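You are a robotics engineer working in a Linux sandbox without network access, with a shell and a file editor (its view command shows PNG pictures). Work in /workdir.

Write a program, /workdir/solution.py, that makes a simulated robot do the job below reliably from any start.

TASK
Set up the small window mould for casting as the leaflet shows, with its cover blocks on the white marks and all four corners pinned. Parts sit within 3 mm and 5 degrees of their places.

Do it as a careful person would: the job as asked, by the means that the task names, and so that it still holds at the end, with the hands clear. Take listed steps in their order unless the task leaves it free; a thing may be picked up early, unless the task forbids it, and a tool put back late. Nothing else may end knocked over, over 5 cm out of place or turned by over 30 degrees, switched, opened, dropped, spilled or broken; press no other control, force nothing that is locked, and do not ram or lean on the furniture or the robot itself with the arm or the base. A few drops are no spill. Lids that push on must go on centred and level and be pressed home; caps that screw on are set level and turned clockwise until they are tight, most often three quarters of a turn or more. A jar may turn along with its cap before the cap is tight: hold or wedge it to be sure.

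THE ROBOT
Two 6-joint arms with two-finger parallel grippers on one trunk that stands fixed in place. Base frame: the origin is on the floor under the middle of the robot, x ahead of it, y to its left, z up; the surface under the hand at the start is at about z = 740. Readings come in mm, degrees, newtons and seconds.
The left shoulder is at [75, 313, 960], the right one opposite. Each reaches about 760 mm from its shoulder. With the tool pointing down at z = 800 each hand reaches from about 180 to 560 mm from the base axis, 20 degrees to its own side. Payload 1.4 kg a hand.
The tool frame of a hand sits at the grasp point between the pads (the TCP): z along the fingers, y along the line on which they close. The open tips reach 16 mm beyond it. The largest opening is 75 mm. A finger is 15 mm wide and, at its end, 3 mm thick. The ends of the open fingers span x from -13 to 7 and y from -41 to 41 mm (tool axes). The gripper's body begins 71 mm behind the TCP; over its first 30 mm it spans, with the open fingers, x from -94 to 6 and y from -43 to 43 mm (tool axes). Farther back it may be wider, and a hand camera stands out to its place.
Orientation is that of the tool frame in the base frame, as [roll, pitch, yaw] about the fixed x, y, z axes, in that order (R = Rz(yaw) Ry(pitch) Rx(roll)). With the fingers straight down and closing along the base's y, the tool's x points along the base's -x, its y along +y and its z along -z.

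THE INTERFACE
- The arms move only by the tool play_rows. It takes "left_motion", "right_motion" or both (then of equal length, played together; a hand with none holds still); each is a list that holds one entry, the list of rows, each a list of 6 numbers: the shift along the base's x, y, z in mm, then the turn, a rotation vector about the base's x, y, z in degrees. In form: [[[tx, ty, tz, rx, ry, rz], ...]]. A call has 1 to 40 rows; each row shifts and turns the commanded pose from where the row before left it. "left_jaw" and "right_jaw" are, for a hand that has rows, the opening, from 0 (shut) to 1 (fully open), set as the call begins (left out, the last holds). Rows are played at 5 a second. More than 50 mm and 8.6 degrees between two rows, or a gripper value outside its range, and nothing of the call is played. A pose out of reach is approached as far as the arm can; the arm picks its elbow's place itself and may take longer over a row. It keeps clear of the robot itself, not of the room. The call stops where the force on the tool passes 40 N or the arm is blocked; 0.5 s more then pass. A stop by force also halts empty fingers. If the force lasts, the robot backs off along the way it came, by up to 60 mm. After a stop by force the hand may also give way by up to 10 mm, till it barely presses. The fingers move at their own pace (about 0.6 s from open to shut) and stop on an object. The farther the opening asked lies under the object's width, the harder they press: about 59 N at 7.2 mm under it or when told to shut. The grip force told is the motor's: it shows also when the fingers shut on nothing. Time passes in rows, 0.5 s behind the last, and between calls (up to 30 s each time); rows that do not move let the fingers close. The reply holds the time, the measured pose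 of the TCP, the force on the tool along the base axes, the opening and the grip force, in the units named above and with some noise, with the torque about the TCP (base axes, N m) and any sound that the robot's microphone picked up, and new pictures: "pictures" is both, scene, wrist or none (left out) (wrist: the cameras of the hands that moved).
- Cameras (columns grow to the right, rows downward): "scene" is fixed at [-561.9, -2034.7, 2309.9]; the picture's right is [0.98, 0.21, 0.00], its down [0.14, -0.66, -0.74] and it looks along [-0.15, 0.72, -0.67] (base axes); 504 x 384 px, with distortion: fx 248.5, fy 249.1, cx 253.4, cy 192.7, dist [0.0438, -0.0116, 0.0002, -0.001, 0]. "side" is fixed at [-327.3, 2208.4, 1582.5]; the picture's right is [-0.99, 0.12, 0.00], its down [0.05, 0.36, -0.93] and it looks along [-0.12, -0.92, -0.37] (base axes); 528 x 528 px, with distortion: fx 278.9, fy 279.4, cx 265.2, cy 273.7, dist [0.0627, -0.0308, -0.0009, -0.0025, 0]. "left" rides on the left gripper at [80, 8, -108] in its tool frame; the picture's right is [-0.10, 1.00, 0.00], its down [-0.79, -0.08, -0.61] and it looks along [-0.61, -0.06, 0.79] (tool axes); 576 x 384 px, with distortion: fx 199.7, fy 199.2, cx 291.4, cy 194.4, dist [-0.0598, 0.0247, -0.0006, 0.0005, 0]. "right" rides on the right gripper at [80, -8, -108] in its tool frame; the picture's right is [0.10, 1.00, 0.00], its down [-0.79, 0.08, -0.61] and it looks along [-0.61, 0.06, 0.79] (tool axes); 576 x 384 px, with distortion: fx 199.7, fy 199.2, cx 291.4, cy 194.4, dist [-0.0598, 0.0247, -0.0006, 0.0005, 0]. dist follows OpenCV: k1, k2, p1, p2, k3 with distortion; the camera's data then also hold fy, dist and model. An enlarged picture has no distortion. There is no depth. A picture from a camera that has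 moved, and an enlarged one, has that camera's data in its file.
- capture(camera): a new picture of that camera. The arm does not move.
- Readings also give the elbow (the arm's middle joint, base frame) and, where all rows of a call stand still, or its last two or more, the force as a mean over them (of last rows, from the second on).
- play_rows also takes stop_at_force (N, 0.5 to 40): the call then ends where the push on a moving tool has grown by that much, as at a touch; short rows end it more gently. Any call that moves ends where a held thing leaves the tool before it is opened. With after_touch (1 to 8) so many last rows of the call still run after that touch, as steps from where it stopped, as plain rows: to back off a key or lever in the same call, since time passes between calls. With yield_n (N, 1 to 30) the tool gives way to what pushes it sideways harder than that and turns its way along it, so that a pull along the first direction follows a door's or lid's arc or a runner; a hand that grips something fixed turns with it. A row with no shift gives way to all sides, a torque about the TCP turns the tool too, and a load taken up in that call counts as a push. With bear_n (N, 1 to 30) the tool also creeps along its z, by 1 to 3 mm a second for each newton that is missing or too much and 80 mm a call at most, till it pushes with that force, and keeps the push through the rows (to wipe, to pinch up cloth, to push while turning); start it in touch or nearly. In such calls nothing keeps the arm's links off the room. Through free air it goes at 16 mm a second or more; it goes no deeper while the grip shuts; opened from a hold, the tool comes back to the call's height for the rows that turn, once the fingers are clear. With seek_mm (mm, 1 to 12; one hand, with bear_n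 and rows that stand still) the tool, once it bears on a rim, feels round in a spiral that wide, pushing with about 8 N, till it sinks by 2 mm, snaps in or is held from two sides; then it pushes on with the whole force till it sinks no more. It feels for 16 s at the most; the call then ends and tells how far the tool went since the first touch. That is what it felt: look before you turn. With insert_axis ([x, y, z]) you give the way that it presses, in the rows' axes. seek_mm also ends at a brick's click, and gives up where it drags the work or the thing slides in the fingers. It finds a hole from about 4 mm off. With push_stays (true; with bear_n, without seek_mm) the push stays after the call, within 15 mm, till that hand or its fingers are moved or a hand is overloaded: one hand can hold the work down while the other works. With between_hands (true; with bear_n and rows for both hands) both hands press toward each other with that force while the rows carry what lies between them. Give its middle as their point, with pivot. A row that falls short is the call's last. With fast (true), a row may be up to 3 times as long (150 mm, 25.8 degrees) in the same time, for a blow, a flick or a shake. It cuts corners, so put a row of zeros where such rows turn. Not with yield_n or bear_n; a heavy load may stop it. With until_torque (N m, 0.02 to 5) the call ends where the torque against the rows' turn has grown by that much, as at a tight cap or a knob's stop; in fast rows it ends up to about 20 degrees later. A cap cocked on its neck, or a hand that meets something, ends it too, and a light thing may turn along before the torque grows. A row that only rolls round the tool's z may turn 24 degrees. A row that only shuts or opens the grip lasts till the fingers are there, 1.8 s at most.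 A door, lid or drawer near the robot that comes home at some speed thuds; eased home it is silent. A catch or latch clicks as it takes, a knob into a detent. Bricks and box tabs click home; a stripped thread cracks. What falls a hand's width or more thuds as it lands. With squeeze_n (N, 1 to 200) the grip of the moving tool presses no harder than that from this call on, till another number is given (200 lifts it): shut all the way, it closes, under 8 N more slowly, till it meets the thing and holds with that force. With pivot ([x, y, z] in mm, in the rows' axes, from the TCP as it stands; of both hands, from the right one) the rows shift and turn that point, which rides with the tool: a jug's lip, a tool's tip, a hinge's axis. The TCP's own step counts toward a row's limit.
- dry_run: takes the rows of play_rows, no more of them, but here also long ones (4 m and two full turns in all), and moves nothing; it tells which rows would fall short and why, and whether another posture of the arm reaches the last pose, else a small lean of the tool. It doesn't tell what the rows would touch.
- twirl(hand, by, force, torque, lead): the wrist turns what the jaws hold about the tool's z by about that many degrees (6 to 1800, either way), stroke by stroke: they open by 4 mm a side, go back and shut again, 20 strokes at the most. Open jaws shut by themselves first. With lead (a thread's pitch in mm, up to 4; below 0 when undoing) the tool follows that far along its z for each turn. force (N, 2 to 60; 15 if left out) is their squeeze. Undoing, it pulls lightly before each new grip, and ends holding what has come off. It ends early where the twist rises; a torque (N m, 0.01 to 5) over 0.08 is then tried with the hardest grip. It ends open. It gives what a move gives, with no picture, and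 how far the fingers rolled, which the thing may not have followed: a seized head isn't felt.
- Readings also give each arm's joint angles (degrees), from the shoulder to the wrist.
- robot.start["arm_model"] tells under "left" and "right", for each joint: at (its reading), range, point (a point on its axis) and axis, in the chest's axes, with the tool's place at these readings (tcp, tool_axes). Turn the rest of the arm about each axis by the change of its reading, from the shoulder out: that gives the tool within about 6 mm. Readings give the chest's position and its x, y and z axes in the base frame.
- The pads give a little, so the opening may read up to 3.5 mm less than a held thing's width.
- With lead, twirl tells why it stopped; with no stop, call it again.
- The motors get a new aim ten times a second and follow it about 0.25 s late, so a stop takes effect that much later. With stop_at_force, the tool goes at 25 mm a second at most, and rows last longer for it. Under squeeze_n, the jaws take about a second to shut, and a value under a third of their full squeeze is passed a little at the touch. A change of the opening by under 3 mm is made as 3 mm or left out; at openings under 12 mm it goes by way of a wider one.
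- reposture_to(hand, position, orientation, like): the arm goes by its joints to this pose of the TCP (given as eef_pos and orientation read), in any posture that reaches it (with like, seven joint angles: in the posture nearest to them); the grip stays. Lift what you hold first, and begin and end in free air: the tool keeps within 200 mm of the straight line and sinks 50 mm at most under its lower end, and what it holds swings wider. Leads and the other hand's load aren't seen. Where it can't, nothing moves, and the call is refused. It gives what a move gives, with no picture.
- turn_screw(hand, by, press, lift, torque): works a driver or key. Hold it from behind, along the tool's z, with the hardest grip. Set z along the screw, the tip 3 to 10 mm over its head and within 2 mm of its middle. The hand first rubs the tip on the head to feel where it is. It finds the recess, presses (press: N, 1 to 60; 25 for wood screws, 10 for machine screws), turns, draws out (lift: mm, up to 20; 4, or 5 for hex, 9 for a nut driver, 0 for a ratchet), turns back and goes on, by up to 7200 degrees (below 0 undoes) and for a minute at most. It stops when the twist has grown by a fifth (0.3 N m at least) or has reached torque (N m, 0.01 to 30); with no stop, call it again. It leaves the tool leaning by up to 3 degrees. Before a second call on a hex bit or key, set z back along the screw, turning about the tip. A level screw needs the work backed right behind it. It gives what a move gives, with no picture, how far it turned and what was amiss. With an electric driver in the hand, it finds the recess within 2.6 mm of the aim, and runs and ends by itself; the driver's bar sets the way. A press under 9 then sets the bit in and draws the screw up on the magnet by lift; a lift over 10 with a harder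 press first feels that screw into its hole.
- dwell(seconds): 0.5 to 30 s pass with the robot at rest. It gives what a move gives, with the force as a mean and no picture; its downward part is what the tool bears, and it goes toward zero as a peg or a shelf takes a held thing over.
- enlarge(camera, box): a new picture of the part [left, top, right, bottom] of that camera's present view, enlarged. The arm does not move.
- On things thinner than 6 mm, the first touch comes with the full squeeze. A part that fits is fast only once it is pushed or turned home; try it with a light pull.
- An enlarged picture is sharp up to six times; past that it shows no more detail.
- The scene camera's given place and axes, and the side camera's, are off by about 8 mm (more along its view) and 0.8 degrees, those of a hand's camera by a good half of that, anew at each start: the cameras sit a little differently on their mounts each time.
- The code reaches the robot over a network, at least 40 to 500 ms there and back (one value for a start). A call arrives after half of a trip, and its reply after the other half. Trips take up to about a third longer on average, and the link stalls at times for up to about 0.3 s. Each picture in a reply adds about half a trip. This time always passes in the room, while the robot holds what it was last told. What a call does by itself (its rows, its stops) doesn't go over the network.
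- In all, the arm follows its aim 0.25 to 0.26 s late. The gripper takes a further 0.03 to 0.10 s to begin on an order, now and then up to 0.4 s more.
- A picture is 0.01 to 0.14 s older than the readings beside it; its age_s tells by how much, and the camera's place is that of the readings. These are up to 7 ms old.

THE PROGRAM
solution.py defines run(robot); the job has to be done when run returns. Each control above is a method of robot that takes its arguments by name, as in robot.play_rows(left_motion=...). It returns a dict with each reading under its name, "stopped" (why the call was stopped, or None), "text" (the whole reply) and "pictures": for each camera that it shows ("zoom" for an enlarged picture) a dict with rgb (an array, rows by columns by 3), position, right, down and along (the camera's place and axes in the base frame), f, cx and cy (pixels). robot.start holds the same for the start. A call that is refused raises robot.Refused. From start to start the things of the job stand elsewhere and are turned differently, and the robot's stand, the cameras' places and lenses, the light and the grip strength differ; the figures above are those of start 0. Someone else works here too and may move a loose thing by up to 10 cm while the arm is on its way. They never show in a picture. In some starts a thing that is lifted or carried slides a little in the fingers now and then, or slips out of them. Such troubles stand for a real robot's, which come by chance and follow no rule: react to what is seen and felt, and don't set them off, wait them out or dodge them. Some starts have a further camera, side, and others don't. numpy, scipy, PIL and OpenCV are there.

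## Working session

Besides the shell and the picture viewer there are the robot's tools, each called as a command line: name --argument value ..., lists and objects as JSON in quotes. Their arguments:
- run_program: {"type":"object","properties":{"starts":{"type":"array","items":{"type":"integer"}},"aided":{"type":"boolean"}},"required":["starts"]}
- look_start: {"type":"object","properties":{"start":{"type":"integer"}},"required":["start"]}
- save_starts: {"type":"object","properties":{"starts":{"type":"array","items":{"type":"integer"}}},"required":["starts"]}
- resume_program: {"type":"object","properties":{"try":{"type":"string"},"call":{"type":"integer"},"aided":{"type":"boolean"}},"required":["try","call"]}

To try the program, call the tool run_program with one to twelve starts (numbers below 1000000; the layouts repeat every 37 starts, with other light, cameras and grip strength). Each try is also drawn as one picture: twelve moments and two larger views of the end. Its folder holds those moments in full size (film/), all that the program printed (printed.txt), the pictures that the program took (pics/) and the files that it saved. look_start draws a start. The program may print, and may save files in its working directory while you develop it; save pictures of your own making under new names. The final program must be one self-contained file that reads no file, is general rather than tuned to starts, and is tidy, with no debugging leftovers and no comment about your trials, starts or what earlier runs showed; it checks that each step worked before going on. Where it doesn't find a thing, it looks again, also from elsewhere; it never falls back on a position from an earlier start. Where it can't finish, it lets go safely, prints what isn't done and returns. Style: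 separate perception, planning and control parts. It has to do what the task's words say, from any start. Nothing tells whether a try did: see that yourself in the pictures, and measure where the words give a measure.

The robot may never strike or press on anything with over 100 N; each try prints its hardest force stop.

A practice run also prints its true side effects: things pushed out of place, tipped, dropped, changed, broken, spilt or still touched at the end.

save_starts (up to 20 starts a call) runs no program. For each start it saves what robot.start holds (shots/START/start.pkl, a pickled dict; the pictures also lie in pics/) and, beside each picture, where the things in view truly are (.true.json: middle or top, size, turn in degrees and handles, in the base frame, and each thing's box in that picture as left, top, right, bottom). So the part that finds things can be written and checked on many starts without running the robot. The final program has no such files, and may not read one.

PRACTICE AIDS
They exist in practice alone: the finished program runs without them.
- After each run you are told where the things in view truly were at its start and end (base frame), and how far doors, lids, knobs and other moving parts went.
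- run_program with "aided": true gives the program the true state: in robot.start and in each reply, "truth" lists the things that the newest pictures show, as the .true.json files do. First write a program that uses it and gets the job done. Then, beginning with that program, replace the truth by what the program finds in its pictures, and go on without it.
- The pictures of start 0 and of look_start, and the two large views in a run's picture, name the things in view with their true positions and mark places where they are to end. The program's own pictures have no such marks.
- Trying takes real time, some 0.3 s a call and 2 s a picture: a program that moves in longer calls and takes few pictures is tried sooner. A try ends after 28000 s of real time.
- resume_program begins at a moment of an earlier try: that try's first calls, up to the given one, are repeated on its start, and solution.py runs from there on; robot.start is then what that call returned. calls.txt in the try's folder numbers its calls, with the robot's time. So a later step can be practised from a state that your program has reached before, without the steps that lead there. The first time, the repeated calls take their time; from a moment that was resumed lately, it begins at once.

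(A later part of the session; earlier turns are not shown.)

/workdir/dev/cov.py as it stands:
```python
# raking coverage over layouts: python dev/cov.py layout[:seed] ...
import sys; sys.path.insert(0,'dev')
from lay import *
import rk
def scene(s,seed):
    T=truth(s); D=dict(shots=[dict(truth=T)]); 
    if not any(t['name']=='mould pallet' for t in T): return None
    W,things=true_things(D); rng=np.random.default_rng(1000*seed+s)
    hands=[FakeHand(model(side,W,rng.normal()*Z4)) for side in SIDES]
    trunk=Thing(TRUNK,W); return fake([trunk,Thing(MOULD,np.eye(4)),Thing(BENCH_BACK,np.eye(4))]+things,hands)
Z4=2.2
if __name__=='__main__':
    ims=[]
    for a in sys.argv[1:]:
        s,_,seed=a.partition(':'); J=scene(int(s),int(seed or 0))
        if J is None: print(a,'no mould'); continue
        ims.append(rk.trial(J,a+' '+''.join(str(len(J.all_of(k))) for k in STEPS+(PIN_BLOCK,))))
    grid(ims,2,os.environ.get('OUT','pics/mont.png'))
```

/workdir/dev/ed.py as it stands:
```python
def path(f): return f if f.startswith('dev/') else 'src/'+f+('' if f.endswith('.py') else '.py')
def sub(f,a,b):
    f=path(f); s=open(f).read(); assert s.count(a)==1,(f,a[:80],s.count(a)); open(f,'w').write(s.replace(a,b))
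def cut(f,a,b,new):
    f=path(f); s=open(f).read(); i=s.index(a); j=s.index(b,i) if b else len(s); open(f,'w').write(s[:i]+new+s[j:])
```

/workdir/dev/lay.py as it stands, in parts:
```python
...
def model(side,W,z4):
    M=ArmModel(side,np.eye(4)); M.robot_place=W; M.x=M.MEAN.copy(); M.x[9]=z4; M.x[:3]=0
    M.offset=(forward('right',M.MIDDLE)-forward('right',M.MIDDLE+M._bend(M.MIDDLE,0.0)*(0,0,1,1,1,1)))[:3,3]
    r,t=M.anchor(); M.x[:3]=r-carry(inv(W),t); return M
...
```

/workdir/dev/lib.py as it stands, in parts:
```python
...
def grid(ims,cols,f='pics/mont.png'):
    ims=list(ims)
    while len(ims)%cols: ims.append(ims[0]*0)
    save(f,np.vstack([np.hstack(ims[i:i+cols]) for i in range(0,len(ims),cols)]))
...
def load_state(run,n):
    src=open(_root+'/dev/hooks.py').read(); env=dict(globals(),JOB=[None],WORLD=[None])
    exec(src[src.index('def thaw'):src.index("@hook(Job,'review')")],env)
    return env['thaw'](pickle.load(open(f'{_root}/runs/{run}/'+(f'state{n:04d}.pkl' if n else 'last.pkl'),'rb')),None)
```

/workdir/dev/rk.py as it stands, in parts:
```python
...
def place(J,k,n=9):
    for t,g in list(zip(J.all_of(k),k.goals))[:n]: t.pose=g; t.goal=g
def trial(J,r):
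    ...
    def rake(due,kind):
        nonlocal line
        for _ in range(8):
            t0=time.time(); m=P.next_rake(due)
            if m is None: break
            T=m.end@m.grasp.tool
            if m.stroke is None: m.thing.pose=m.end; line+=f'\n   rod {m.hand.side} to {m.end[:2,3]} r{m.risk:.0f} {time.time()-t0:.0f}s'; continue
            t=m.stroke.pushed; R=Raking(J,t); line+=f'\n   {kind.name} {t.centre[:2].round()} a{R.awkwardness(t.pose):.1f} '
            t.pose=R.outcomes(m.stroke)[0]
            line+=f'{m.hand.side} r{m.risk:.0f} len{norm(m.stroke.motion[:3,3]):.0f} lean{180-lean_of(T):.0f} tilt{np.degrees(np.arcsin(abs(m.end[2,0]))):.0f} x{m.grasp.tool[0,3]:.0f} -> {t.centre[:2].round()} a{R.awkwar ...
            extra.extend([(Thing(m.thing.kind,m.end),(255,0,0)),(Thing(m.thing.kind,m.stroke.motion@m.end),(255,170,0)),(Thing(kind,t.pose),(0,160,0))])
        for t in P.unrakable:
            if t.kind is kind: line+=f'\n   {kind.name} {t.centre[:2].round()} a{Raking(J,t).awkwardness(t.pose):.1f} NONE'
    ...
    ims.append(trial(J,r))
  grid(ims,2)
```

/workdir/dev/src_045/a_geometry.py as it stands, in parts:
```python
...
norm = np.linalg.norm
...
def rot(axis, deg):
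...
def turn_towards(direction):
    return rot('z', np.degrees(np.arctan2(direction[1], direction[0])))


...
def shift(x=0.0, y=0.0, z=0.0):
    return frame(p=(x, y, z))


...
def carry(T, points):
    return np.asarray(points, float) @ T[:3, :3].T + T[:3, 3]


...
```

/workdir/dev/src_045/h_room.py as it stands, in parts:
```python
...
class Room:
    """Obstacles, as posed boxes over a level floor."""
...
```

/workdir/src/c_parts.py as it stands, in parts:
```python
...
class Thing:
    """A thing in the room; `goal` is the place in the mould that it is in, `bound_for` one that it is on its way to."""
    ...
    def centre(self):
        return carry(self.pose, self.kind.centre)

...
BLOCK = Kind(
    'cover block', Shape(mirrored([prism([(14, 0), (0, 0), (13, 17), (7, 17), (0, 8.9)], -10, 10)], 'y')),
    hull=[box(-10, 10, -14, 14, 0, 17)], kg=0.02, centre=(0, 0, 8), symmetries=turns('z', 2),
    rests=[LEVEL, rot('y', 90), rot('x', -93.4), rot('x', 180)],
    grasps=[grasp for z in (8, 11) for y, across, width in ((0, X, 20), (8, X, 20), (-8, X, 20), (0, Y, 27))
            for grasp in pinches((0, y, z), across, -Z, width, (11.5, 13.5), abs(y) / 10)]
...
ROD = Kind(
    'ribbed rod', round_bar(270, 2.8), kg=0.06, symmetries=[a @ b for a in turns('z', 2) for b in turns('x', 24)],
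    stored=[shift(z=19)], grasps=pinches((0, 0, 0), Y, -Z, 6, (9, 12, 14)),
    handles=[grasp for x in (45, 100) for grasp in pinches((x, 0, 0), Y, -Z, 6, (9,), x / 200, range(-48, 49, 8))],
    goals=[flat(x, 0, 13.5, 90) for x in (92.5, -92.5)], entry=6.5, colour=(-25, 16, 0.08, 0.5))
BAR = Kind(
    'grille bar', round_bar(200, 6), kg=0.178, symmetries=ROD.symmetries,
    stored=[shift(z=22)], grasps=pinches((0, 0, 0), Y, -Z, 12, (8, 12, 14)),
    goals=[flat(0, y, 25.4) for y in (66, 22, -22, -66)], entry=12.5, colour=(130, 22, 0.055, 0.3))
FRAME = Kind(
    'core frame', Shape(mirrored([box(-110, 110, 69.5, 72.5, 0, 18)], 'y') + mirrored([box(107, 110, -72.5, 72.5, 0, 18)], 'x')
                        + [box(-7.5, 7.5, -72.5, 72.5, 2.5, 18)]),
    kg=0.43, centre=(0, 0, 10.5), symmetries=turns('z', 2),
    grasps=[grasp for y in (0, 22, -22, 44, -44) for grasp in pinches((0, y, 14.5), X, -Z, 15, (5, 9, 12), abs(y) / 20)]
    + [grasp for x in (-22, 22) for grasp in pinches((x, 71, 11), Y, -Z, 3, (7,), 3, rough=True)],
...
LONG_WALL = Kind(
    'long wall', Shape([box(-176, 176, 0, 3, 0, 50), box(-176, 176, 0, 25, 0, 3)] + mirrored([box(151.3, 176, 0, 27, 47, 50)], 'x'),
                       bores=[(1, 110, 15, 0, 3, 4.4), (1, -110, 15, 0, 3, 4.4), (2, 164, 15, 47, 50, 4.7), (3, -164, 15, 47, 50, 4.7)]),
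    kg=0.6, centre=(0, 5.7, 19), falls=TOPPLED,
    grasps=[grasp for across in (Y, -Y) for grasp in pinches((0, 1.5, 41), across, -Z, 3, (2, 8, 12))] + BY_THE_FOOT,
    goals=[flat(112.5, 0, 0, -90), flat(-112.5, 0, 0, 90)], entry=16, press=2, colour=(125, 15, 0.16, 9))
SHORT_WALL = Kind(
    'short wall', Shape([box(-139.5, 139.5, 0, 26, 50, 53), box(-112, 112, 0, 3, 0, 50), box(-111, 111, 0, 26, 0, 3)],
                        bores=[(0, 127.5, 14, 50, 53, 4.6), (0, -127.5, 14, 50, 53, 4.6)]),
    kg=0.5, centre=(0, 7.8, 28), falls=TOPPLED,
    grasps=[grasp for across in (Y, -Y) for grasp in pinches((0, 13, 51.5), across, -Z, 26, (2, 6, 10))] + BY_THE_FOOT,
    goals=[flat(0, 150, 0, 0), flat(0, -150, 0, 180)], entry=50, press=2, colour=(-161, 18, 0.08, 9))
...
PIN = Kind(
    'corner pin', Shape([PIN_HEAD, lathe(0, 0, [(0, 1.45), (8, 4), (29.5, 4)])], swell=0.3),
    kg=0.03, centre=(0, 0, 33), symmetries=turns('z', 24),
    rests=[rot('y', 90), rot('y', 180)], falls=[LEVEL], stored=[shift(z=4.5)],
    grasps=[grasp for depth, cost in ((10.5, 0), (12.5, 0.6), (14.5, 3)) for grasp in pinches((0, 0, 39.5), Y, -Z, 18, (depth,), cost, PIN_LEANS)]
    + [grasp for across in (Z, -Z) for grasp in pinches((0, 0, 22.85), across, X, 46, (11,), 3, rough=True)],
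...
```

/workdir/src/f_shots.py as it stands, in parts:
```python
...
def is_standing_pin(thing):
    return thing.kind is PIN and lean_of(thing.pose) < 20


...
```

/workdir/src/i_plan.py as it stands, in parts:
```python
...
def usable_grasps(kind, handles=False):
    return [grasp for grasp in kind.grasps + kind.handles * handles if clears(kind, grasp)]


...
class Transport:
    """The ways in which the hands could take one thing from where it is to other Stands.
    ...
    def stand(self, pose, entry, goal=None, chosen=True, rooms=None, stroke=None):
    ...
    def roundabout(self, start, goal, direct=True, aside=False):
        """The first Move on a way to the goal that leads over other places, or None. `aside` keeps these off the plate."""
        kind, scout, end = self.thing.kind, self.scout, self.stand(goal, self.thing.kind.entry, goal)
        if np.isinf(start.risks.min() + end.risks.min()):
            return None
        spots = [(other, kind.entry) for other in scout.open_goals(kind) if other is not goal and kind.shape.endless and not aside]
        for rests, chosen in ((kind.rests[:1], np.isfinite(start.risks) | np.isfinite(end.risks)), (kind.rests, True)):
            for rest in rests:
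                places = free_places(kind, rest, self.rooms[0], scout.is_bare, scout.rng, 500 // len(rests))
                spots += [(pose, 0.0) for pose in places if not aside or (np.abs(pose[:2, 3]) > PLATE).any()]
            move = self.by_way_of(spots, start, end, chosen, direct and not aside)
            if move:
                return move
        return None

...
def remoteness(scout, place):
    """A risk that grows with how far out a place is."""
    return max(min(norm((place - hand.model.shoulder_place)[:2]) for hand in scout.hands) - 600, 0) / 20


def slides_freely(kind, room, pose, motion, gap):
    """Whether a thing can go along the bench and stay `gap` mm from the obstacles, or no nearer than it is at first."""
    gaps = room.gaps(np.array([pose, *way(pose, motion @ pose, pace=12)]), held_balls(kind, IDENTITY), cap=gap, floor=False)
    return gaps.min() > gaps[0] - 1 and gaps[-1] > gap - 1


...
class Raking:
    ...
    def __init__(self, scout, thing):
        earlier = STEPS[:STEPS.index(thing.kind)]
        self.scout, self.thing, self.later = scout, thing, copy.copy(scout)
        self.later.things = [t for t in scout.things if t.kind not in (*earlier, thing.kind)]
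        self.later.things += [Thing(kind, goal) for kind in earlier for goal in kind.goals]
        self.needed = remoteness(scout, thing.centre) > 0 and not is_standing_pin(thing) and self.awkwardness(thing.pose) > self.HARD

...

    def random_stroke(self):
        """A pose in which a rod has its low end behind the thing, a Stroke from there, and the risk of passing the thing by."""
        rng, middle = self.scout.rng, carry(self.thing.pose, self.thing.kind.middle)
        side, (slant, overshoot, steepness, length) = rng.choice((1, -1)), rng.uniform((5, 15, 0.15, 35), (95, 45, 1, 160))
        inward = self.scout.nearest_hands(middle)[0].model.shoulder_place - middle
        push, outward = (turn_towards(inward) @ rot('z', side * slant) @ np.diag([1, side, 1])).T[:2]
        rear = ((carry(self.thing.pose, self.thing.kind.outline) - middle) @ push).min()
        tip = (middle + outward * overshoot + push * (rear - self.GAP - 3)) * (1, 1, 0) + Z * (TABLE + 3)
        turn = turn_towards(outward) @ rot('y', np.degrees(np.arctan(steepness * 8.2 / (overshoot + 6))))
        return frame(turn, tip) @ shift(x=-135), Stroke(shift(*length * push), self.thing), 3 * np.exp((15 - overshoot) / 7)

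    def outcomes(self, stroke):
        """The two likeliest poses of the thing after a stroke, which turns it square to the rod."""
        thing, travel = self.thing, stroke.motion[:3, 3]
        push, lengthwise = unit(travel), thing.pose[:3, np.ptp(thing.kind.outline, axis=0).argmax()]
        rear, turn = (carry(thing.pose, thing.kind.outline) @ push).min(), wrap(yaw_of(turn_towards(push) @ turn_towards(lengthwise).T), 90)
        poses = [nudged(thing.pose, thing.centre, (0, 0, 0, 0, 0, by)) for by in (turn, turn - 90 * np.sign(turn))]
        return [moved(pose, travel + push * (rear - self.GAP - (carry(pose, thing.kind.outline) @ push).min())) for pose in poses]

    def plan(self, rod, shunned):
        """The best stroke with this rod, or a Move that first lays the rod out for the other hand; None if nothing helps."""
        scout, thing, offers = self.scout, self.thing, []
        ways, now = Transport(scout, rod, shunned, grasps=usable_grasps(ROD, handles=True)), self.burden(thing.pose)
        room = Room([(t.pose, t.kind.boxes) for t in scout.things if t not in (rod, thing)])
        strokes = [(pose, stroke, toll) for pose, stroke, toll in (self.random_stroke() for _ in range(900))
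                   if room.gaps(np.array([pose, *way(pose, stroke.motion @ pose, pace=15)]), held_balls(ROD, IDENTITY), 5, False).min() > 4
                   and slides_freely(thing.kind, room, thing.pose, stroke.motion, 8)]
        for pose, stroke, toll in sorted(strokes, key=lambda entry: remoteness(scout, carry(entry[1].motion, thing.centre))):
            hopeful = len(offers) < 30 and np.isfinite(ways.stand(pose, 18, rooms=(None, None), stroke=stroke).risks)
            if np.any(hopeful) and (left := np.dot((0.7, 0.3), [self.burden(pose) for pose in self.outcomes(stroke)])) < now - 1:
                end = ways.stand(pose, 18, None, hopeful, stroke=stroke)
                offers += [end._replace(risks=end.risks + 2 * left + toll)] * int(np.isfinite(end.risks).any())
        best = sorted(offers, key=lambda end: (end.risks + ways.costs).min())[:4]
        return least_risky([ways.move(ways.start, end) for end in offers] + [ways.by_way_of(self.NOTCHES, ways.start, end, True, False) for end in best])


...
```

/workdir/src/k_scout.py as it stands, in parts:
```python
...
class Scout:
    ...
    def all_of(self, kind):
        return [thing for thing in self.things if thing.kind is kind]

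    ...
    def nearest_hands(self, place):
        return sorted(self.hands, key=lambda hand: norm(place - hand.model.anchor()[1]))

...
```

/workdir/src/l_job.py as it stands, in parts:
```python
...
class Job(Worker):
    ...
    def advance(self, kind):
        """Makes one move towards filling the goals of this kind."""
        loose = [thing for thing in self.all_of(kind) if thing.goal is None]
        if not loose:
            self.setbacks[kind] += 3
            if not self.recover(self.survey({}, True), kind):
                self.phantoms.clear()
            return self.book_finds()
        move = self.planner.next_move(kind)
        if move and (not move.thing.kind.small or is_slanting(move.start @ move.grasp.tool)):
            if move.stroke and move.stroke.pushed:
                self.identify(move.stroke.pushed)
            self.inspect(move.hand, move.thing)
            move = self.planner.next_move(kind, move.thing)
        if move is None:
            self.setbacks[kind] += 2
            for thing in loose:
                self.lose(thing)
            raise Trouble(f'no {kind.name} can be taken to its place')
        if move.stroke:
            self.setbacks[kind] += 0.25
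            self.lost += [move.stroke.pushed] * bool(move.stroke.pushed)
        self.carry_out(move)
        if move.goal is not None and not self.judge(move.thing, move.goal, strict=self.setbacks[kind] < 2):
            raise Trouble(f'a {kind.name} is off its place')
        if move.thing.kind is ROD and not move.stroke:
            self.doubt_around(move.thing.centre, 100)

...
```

```bash
cd /workdir; cat > dev/ee.py <<'EOF'
from ed import *
f='i_plan.py'
sub(f,"        inward = self.scout.nearest_hands(middle)[0].model.shoulder_place - middle\n        push, outward = (turn_towards(inward) @","        push, outward = (turn_towards(self.inward) @")
sub(f,"        self.needed = remoteness","        self.inward = min((hand.model.shoulder_place - thing.centre for hand in scout.hands), key=norm)\n        self.needed = remoteness")
EOF
python dev/ee.py; cat > dev/q2.py <<'EOF'
import sys; sys.path.insert(0,'dev')
from cov import *
seen=set()
for d in sorted(glob.glob('runs/0[34][2-7]_start*'),reverse=True):
    r=d[5:]; s=r.split('start')[1]; F=sorted(glob.glob(d+'/state*'))
    if s in seen or not F: continue
    seen.add(s); J=load_state(r,int(F[0][-8:-4])); pins=[t for t in J.all_of(PIN) if not is_standing_pin(t)]; A=[]; others=[t for t in J.things if t.kind is not PIN]; allp=J.all_of(PIN)
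    for kinds,n in (((BLOCK,),9),((ROD,BAR,FRAME),9),((LONG_WALL,),9),((SHORT_WALL,),9)):
        for k in kinds: rk.place(J,k,n)
        J.things=others+allp; A.append([min(Transport(J,t).awkwardness,9) for t in pins])
    J.things=others; A.append([min(Transport(J,t).awkwardness,9) for t in pins])
    print(r,[round(h.model.offset[0]) for h in J.hands],len(allp),' | '.join('%.0f,%.0f y%.0f d%.0f: '%(*t.centre[:2],np.degrees(np.arctan2(*t.pose[1::-1,2])),min(norm((t.centre-h.model.shoulder_place)[:2]) for h in J.hands))+' '.join('%.1f'%a[i] for a in A) for i,t in enumerate(pins) if A[-1][i]>3.5))
EOF
python dev/q2.py
```

```text
045_start32 [23, -1] 3 338,196 y83 d693: 9.0 9.0 9.0 9.0 9.0
045_start15 [-14, 2] 4 329,298 y175 d720: 9.0 9.0 9.0 9.0 9.0 | 258,161 y-16 d643: 9.0 9.0 9.0 5.0 5.0 | 318,154 y172 d704: 9.0 9.0 9.0 9.0 9.0 | 173,171 y99 d558: 2.9 2.9 4.6 4.6 4.6
044_start5 [0, -20] 4 
044_start29 [-4, 4] 4 315,136 y-2 d708: 9.0 9.0 9.0 9.0 9.0 | 290,298 y-138 d664: 9.0 9.0 9.0 9.0 9.0 | 308,213 y106 d688: 9.0 9.0 9.0 9.0 9.0
044_start19 [-6, -16] 4 231,173 y73 d609: 4.1 4.1 4.1 4.1 4.1 | 334,303 y-115 d718: 9.0 9.0 9.0 9.0 9.0
044_start16 [1, 6] 4 178,445 y-49 d646: 9.0 9.0 5.0 5.0 5.0 | 265,182 y-22 d686: 9.0 9.0 9.0 4.8 4.8 | 319,151 y-144 d740: 9.0 9.0 9.0 9.0 9.0
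044_start11 [-5, -16] 4 320,189 y139 d645: 4.0 4.0 4.0 4.0 4.0 | 254,378 y-66 d606: 4.8 4.8 4.8 4.8 4.8
044_start1 [8, -30] 4 315,236 y13 d680: 9.0 9.0 9.0 9.0 9.0 | 347,359 y93 d712: 9.0 9.0 9.0 9.0 9.0
037_start8 [4, -8] 4 335,129 y-39 d672: 9.0 9.0 9.0 9.0 9.0
037_start7 [-8, -4] 4 
037_start3 [5, 7] 4 152,279 y104 d517: 9.0 9.0 9.0 9.0 9.0 | 237,208 y-5 d609: 9.0 9.0 9.0 9.0 9.0 | 293,261 y-97 d659: 6.2 6.2 6.2 5.4 5.4
037_start2 [3, 0] 4 355,266 y74 d625: 4.5 4.3 4.3 4.3 4.3
037_start10 [1, 8] 4 
035_start9 [15, 0] 4 293,236 y-112 d601: 4.9 4.9 4.9 4.9 4.9
033_start12 [18, -2] 4 
032_start6 [5, 3] 4 
032_start4 [13, -2] 4 289,156 y-159 d648: 9.0 9.0 9.0 9.0 7.7 | 288,109 y-91 d653: 6.4 6.4 6.4 6.4 6.4
032_start0 [17, 9] 4 
```

```bash
cd /workdir; cat > dev/ee.py <<'EOF'
from ed import *
f='i_plan.py'
cut(f,"        self.needed = remoteness","    def random_stroke",'''        hard = self.HARD if remoteness(scout, thing.centre) else self.HOPELESS
        self.needed = not is_standing_pin(thing) and self.awkwardness(thing.pose) >= hard

    def awkwardness(self, pose):
        return min(Transport(self.later, Thing(self.thing.kind, pose)).awkwardness, self.HOPELESS)

    def burden(self, pose, room):
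        """How bad it is to have the thing at this pose: hard to pick up, far out, and then also barred from coming nearer."""
        awkwardness, far = self.awkwardness(pose), remoteness(self.scout, carry(pose, self.thing.kind.centre))
        ways = (shift(*turn_towards(self.inward) @ rot('z', slant) @ X * 90) for slant in (0, 25, -25))
        barred = awkwardness > self.HARD and not any(slides_freely(self.thing.kind, room, pose, motion, 8) for motion in ways)
        return awkwardness + far + barred * (awkwardness - self.HARD)

''')
cut(f,"        ways, now = Transport(scout, rod","        strokes = [",'''        ways = Transport(scout, rod, shunned, grasps=usable_grasps(ROD, handles=True))
        room = Room([(t.pose, t.kind.boxes) for t in scout.things if t not in (rod, thing)])
        now = self.burden(thing.pose, room)
''')
cut(f,"        for pose, stroke, toll in sorted(strokes","        best = sorted",'''        for pose, stroke, toll in sorted(strokes, key=lambda entry: remoteness(scout, carry(entry[1].motion, thing.centre))):
            hopeful = len(offers) < 25 and np.isfinite(ways.stand(pose, 18, rooms=(None, None), stroke=stroke).risks)
            if np.any(hopeful) and (left := np.dot((0.7, 0.3), [self.burden(after, room) for after in self.outcomes(stroke)])) < now - 1:
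                end = ways.stand(pose, 18, None, hopeful, stroke=stroke)
                offers += [end._replace(risks=end.risks + 2 * left + toll)] * int(np.isfinite(end.risks).any())
''')
sub(f,"for _ in range(900))","for _ in range(1200))")
sub(f,'''                if move:
                    return move
                self.unrakable.append(raking.thing)''','''                if move:
                    return move
                self.unrakable.append(raking.thing)''')
sub('l_job.py',"            self.setbacks[kind] += 0.25\n","            self.setbacks[kind] += 0.25\n            self.planner.unrakable.clear()\n")
sub('dev/rk.py',"            t.pose=R.outcomes(m.stroke)[0]\n","            t.pose=R.outcomes(m.stroke)[0]; P.unrakable.clear()\n")
sub('dev/rk.py',"  grid(ims,2)","  grid(ims,2,os.environ.get('OUT','pics/mont.png'))")
EOF
python dev/ee.py; export OMP_NUM_THREADS=1; (K=P OUT=/tmp/m1.png timeout 560 python dev/rk.py 044_start1 044_start19 037_start3 037_start8 032_start4 035_start9 > /tmp/a.txt 2>&1) & K=P timeout 560 python dev/rk.py 044_start29 044_start16 045_start15 044_start11 > /tmp/b.txt 2>&1; wait; cat /tmp/a.txt /tmp/b.txt
```

```text
044_start1 c=[8, -30]
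   rod right to [ 0. 22.] r39 15s
   corner pin [315. 236.] a9.0 left r37 len45 lean36 tilt12 x98 -> [285. 222.] a9.0 15s
   corner pin [347. 359.] a9.0 left r17 len93 lean60 tilt9 x100 -> [265. 365.] a5.0 29s
   rod right to [  0. -22.] r21 11s
   corner pin [265. 365.] a5.0 NONE
   corner pin [285. 222.] a9.0 NONE
044_start19 c=[-6, -16]
   corner pin [334. 303.] a9.0 left r27 len72 lean45 tilt8 x101 -> [276. 320.] a9.0 37s
   corner pin [276. 320.] a9.0 NONE
037_start3 c=[5, 7]
   corner pin [152. 279.] a9.0 NONE
   corner pin [237. 208.] a9.0 NONE
   corner pin [293. 261.] a5.4 NONE
037_start8 c=[4, -8]
   corner pin [335. 129.] a9.0 right r11 len114 lean60 tilt12 x-10 -> [250. 185.] a1.9 28s
032_start4 c=[13, -2]
   corner pin [288. 109.] a6.4 left r12 len78 lean59 tilt16 x41 -> [222. 103.] a2.4 24s
   corner pin [289. 156.] a7.7 left r9 len95 lean46 tilt13 x-0 -> [201. 176.] a1.6 24s
035_start9 c=[15, 0]
   corner pin [293. 236.] a4.9 NONE
044_start29 c=[-4, 4]
   corner pin [308. 213.] a9.0 right r27 len51 lean58 tilt15 x102 -> [306. 254.] a6.0 30s
   corner pin [315. 136.] a9.0 right r17 len107 lean68 tilt19 x7 -> [231. 180.] a2.0 46s
   corner pin [290. 298.] a9.0 NONE
   corner pin [306. 254.] a6.0 NONE
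044_start16 c=[1, 6]
   corner pin [178. 445.] a5.0 left r14 len52 lean62 tilt18 x100 -> [163. 413.] a2.3 15s
   corner pin [265. 182.] a4.8 left r15 len146 lean61 tilt14 x100 -> [133. 206.] a3.9 21s
   corner pin [319. 151.] a9.0 left r18 len153 lean61 tilt17 x100 -> [189.  91.] a3.7 28s
045_start15 c=[-14, 2]
   corner pin [258. 161.] a5.0 left r12 len66 lean30 tilt9 x102 -> [210. 187.] a2.3 23s
   corner pin [318. 154.] a9.0 left r19 len113 lean57 tilt18 x102 -> [219. 119.] a3.6 44s
   rod right to [-30. -22.] r30 22s
   corner pin [329. 298.] a9.0 left r26 len76 lean59 tilt10 x46 -> [268. 324.] a4.3 20s
044_start11 c=[-5, -16]
   corner pin [254. 378.] a4.8 left r11 len42 lean41 tilt4 x96 -> [232. 359.] a2.1 17s
```

```bash
cd /workdir; cat > dev/ee.py <<'EOF'
from ed import *
f='i_plan.py'
sub(f,"        return awkwardness + far + barred * (awkwardness - self.HARD)\n","        return awkwardness + (3 * (awkwardness - self.HARD) if barred else far)\n")
sub(f,"rng.uniform((5, 15, 0.15, 35), (95, 45, 1, 160))","rng.uniform((5, 8, 0.12, 35), (120, 40, 1, 160))")
sub(f,"steepness * 8.2 / (overshoot + 6))))","steepness * 11 / (overshoot + 6))))")
sub(f,"self.thing), 3 * np.exp((15 - overshoot) / 7)","self.thing), 3 * np.exp((10 - overshoot) / 8) + steepness ** 3")
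sub(f,"for _ in range(1200))","for _ in range(1500))")
sub(f,"hopeful = len(offers) < 25 and","hopeful = len(offers) < 20 and")
EOF
python dev/ee.py; export OMP_NUM_THREADS=1; (K=P OUT=/tmp/m1.png timeout 560 python dev/rk.py 044_start1 044_start19 037_start3 035_start9 > /tmp/a.txt 2>&1) & K=P timeout 560 python dev/rk.py 044_start29 045_start15 > /tmp/b.txt 2>&1; wait; cat /tmp/a.txt /tmp/b.txt
```

```text
044_start1 c=[8, -30]
   rod right to [  0. -22.] r22 30s
   corner pin [315. 236.] a9.0 left r20 len104 lean39 tilt28 x-6 -> [261. 164.] a5.0 31s
   corner pin [261. 164.] a5.0 left r14 len61 lean26 tilt27 x-5 -> [220. 141.] a3.6 21s
   corner pin [347. 359.] a9.0 left r14 len114 lean51 tilt18 x98 -> [251. 387.] a4.0 21s
044_start19 c=[-6, -16]
   corner pin [334. 303.] a9.0 left r19 len156 lean53 tilt34 x-6 -> [232. 401.] a2.2 39s
037_start3 c=[5, 7]
   corner pin [152. 279.] a9.0 NONE
   corner pin [237. 208.] a9.0 NONE
   corner pin [293. 261.] a5.4 NONE
035_start9 c=[15, 0]
   rod right to [  0. -22.] r16 16s
   rod right to [ 0. 22.] r17 16s
   corner pin [293. 236.] a4.9 left r16 len35 lean15 tilt27 x-6 -> [285. 213.] a4.8 15s
044_start29 c=[-4, 4]
   corner pin [308. 213.] a9.0 right r25 len50 lean58 tilt15 x102 -> [306. 252.] a5.9 43s
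   rod right to [  0. -22.] r27 27s
   corner pin [306. 252.] a5.9 left r23 len59 lean31 tilt27 x-7 -> [300. 206.] a5.3 18s
   rod right to [ 0. 22.] r25 41s
   corner pin [300. 206.] a5.3 left r20 len79 lean38 tilt29 x-6 -> [260. 153.] a5.1 28s
   corner pin [315. 136.] a9.0 left r36 len63 lean37 tilt20 x-7 -> [336. 176.] a9.0 55s
   corner pin [336. 176.] a9.0 left r19 len68 lean66 tilt12 x42 -> [283. 195.] a2.6 73s
   corner pin [260. 153.] a5.1 NONE
   corner pin [290. 298.] a9.0 NONE
045_start15 c=[-14, 2]
   corner pin [258. 161.] a5.0 left r12 len53 lean42 tilt9 x-10 -> [221. 180.] a2.0 24s
   corner pin [318. 154.] a9.0 left r12 len148 lean53 tilt22 x-10 -> [185. 111.] a1.8 25s
   corner pin [329. 298.] a9.0 left r21 len119 lean39 tilt29 x-11 -> [269. 370.] a4.5 32s
   corner pin [269. 370.] a4.5 NONE
```

```bash
cd /workdir && wc -l src/*.py && cat dev/mk.py && cat dev/hooks.py && ls runs | tail -15
```

```text
   108 src/a_geometry.py
   115 src/b_shape.py
   163 src/c_parts.py
   218 src/d_arm.py
   190 src/e_edges.py
   286 src/f_shots.py
   241 src/g_chart.py
   155 src/h_room.py
   441 src/i_plan.py
   180 src/j_control.py
   263 src/k_scout.py
   433 src/l_job.py
  2793 total
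# builds solution.py = src (+ dev add-ons given as arguments)
import sys,glob
src=''.join(open(f).read() for f in sorted(glob.glob('src/*.py')))
for f in sys.argv[1:]: src+='\n'+open(f).read()
compile(src,'solution.py','exec'); open('solution.py','w').write(src); print('built',src.count('\n'),'lines')

import pickle,contextlib,time,traceback,sys
cv2.setNumThreads(1); np.set_printoptions(precision=1,suppress=True,linewidth=200)
WALL=collections.Counter(); DATA=[]; JOB=[None]; SPY=[None]; WORLD=[None]
TN={'cover block':'cover block','ribbed rod':'ribbed rod','grille bar':'short grille bar','core frame':'core frame','long wall':'long mould wall','short wall':'short mould wall','corner pin':'corner pin','bar rest':'bar rest','pin block':'pin block'}
def pack(p): return {k:(cv2.imencode('.jpg',np.ascontiguousarray(v[:,:,::-1]),[1,97])[1] if k=='rgb' else v) for k,v in p.items()}
class Spy:
    def __init__(s,r): s.r=r; s.start=r.start; s.Refused=r.Refused; s.n=0; s.t=0; s.pics=[]; s.truth=r.start.get('truth'); s.world(s.truth)
    def world(s,truth):
        for t in truth or []:
            if t['name']=='mould pallet' and WORLD[0] is None: WORLD[0]=inv(flat(*t['centre'][:2],745,wrap(t['yaw']+90,180)))
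    def __getattr__(s,name):
        def call(**k):
            w=time.time(); out=getattr(s.r,name)(**k); key=name+'P'*bool(k.get('pictures')); WALL[key]+=time.time()-w; WALL['n'+key]+=1; s.n+=1; s.t=out.get('t',s.t)
            if out.get('stopped'): print('STOP',s.n,out['stopped'])
            for l in out['text'].split('\n'):
                if 'out of reach' in l or 'short by' in l: print('SHORTROW',s.n,l[:400],[(h,out[h+'_eef_pos'],out[h+'_joint angles']) for h in SIDES if l.startswith(h)])
            snd=[l for l in out['text'].split('\n') if 'sound' in l.lower() or 'heard' in l.lower()]
            if snd: print('SOUND',s.n,snd)
            if k.get('pictures'): s.pics=[]; s.truth=out.get('truth'); s.world(s.truth)
            s.pics+=list((out.get('pictures') or {}).values()); s.last=out
            return out
        return call
def terr(thing):
    T=[t for t in SPY[0].truth or [] if t['name']==TN.get(thing.kind.name)]
    if not T or WORLD[0] is None: return ''
    c=carry(thing.pose,(thing.kind.shape.corners.min(0)+thing.kind.shape.corners.max(0))/2)
    t=min(T,key=lambda t:norm(carry(WORLD[0],t['centre'])-c)); return f" err{c-carry(WORLD[0],t['centre'])} yaw{wrap(yaw_of(thing.pose)-t['yaw']-yaw_of(WORLD[0]),180):.0f} tilt{t['tilt']}"
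def state(): return [(t.kind.name,t.pose,t.goal is not None) for t in JOB[0].things]
def hook(owner,name):
    def deco(f):
        old=getattr(owner,name) if owner else globals()[name]
        new=lambda *a,**k: f(old,*a,**k)
        setattr(owner,name,new) if owner else globals().__setitem__(name,new)
    return deco
@hook(Hand,'shoot')
def _(old,self,focus=()):
    shot=old(self,focus); shot.n=self.robot.n
    shot.rec=dict(n=self.robot.n,side=self.side,q=self.q,opening=self.opening,pics=[pack(p) for p in self.robot.pics],truth=self.robot.truth,camera0=shot.camera,cov0=shot.cov,seat=self.model.seat,
                  held=self.held and (self.held.kind.name,self.grip),things=state(),measures=[])
    DATA.append(shot.rec); return shot
CALLS=[]
@hook(Hand,'_read')
def _(old,self,reply):
    out=old(self,reply)
    if hasattr(self,'aim'): CALLS.append(dict(n=self.robot.n,side=self.side,by=[f.name for f in traceback.extract_stack(limit=9) if f.name not in('_','<lambda>')],q=self.q,aim=backward(self.side,self.aim),bias=self.bias,load=self.load(self.q),tool=self.tool,force=reply[self.side+'_wrist_force'],opening=self.opening))
    return out
ROUTES=[]
@hook(Hand,'travel')
def _(old,self,qs,gaps,rest=3): ROUTES.append(dict(n=self.robot.n,side=self.side,tools=self.tools(qs).astype(np.float32),gaps=gaps,held=self.held and self.held.kind.name)); return old(self,qs,gaps,rest)
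@hook(Scout,'__init__')
def _(old,self,robot): JOB[0]=self; old(self,robot)
@hook(Scout,'look')
def _(old,self,hand,focus=()):
    shot=old(self,hand,focus); shot.rec.update(camera=shot.camera,cov=shot.cov,fixed=shot.fixed,hands=[(p,m) for _,p,m in shot.hands],things=state())
    if self.is_bare: print(f'    look {shot.n} {hand.side[0]} '+(f"fix{untwist(inv(shot.rec['camera0'])@shot.camera)}" if shot.fixed else 'free'))
    return shot
@hook(None,'measure')
def _(old,shot,thing,things,cov,starts=None):
    before,c0=thing.pose,thing.centre; cam=shot.camera; scov=shot.cov; fit,cov2=old(shot,thing,things,cov,starts)
    shot.rec['measures'].append(dict(index=things.index(thing),before=before,after=thing.pose,cov=cov,starts=starts,camera=cam,camera2=shot.camera,scov=scov))
    print(f'      measure n{fit.count} sup{fit.support:.2f} sc{fit.score:.0f} d{np.r_[thing.centre-c0,step(before,thing.pose)[3:]]} sig{np.sqrt(np.diag(cov2))[:3]} cam{carry(shot.camera@inv(cam),c0)-c0}'+terr(thing)); return fit,cov2
@hook(Hand,'settle')
def _(old,self,*a,**k):
    n=self.robot.n; miss=old(self,*a,**k); print(f'    settle {self.robot.n} x{self.robot.n-n} {miss}'); return miss
@hook(None,'find_things')
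def _(old,chart,kind,things,count,fallen=False,phantoms=()):
    F=old(chart,kind,things,count,fallen,phantoms)
    print(f'  stock {kind.name}',[(*t.centre[:2].round(),*np.round(t.dev,2)) for t in F].__repr__().replace('np.float64','').replace('np.float32',''),'FALLEN' if fallen else '' if len(F)>=count else 'SHORT'); return F
@hook(Scout,'identify')
def _(old,self,thing):
    try: old(self,thing)
    except Missing: print(f'  IDENT {SPY[0].n} no {thing.kind.name} at {thing.centre.round()}'); raise
    print(f'  IDENT {SPY[0].n} {thing.kind.name} at {thing.centre.round()} z-axis {thing.pose[:3,2]}'+terr(thing))
@hook(Worker,'carry_out')
def _(old,self,m):
    f=lambda P:f"{carry(P,m.thing.kind.centre)[:2].round()} lean{180-lean_of(P@m.grasp.tool):.0f}"
    print(f'MOVE {SPY[0].n} {m.thing.kind.name} {m.hand.side} risk{m.risk:.1f} {f(m.start)} -> {f(m.end)} '+('goal' if m.goal is not None else 'handover' if m.onward else 'stage' if not m.stroke else f"RAKE {m.stroke.pushed.kind.name} {m.stroke.pushed.centre[:2].round()} by {m.stroke.motion[:2,3].round()}" if m.stroke.pushed else f"DRAG to {carry(m.stroke.motion,m.thing.centre)[:2].round()} turn {yaw_of(m.stroke.motion):.0f}")+f' grip{carry(inv(m.grasp.tool),m.thing.kind.centre)} askew{int(m.grasp.rough)}'); old(self,m)
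    m=m.onward or m
    if m.stroke: return
    print(f'  CHECK {SPY[0].n} off {m.thing.centre-carry(m.end,m.thing.kind.centre)}',np.array(m.thing.misfit(m.end)))
@hook(Worker,'pick')
def _(old,self,m): old(self,m); print(f'  picked {SPY[0].n} opening {m.hand.opening}')
@hook(Worker,'lower')
def _(old,self,hand,tools,press):
    ok=old(self,hand,tools,press); print(f'  lower {SPY[0].n} {ok} {step(tools[-1],hand.tools(hand.q,hand.weight if press else 0))}'); return ok
@hook(Job,'judge')
def _(old,self,thing,goal,strict):
    ok=old(self,thing,goal,strict)
    if not ok and not self.move or self.move and self.move.thing is not thing: print(f'REVIEW {SPY[0].n} {thing.kind.name} {ok} {thing.centre-carry(goal,thing.kind.centre)}',np.array(thing.misfit(goal)))
    return ok
KINDS={k.name:k for k in STEPS+(RACK,PIN_BLOCK,MOULD,TRUNK,BENCH_BACK)}
def freeze(J):
    gi=lambda t,g:None if g is None else [x is g for x in t.kind.goals].index(True)
    return dict(n=SPY[0].n,world=WORLD[0],things=[(t.kind.name,t.pose,gi(t,t.goal),gi(t,t.bound_for)) for t in J.things],bare=J.is_bare and J.is_bare.args,
        lost=[(t.kind.name,t.pose) for t in J.lost],doubtful=[J.things.index(t) for t in J.doubtful if t in J.things],
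        hands=[{**{k:v for k,v in h.__dict__.items() if k not in('robot','model','held')},'model':dict(h.model.__dict__,sightings=list(h.model.sightings)),'held':h.held and J.things.index(h.held)} for h in J.hands],
        rest={k:v for k,v in J.__dict__.items() if k in('rng','floor')})
def thaw(S,robot):
    J=Job.__new__(Job); J.__dict__.update(S['rest']); JOB[0]=J; WORLD[0]=S['world']; J.things=[]; J.hands=[]; J.robot=robot
    for n,P,g,*b in S['things']:
        t=Thing(KINDS[n],P); t.goal,t.bound_for=(None if x is None else t.kind.goals[x] for x in (g,(b or [None])[0])); J.things.append(t)
    J.trunk,J.mould=J.things[:2]; J.is_bare=S['bare'] and functools.partial(look_up,*S['bare'])
    J.planner,J.move,J.setbacks,J.phantoms=Planner(J),None,collections.Counter(),[]; J.lost=[Thing(KINDS[n],P) for n,P in S.get('lost',[])]; J.doubtful=[J.things[i] for i in S.get('doubtful',[])]
    for d in S['hands']:
        h=Hand.__new__(Hand); h.halts=0; h.__dict__.update(d); h.robot=robot; h.model=ArmModel.__new__(ArmModel); h.model.__dict__.update(d['model']); h.model.offset=d['model'].get('offset',np.zeros(3)); 'offset' in d['model'] or [h.model.refit() for _ in range(3)]; h.held=d['held'] and J.things[d['held']]; J.hands.append(h)
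    return J
@hook(Job,'review')
def _(old,self):
    pickle.dump(freeze(self),open(f'state{SPY[0].n:04d}.pkl','wb')); print(f'STATE {SPY[0].n} cpu {time.process_time():.0f}')
    if sum(self.setbacks.values())>DEV_SETBACKS or SPY[0].n>DEV_CALLS: raise RuntimeError('dev limit')
    return old(self)
@hook(Job,'free_hands')
def _(old,self):
    if any(h.held or h.adrift for h in self.hands): print('RECOVER',SPY[0].n,[(h.held and h.held.kind.name,h.adrift,h.opening) for h in self.hands])
    old(self)
DEV_SETBACKS=12; DEV_CALLS=1900
_run=run; PROFILE=False
def run(robot):
    import cProfile; prof=cProfile.Profile(time.process_time) if PROFILE else cProfile.Profile(); PROFILE and prof.enable()
    t0=time.process_time(); spy=SPY[0]=Spy(robot)
    with open('log.txt','w',buffering=1) as f, contextlib.redirect_stdout(f):
        try: (globals().get('experiment') or _run)(spy)
        except Exception as e: print('EXC',repr(e),[f'{x.name}:{x.lineno}' for x in traceback.extract_tb(e.__traceback__) if x.name not in('_','<lambda>')])
        finally:
            J=JOB[0]; print('calls',spy.n,'t',spy.t,'cpu',round(time.process_time()-t0),'placed',sum(t.goal is not None for t in J.things))
            prof.disable(); prof.dump_stats('prof.out'); print('wall',{k:round(v) for k,v in WALL.items()})
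            pickle.dump(freeze(J),open('last.pkl','wb'))
            pickle.dump(dict(shots=DATA,calls=CALLS,routes=ROUTES,models={h.side:h.model.__dict__ for h in J.hands},things=state(),world=WORLD[0]),open('data.pkl','wb'))
    print(''.join(open('log.txt').readlines()[-3:]))
039_start1
040_start1
041_start1
042_start1
043_start5
044_start1
044_start11
044_start15
044_start16
044_start19
044_start29
044_start32
044_start5
045_start15
045_start32
```

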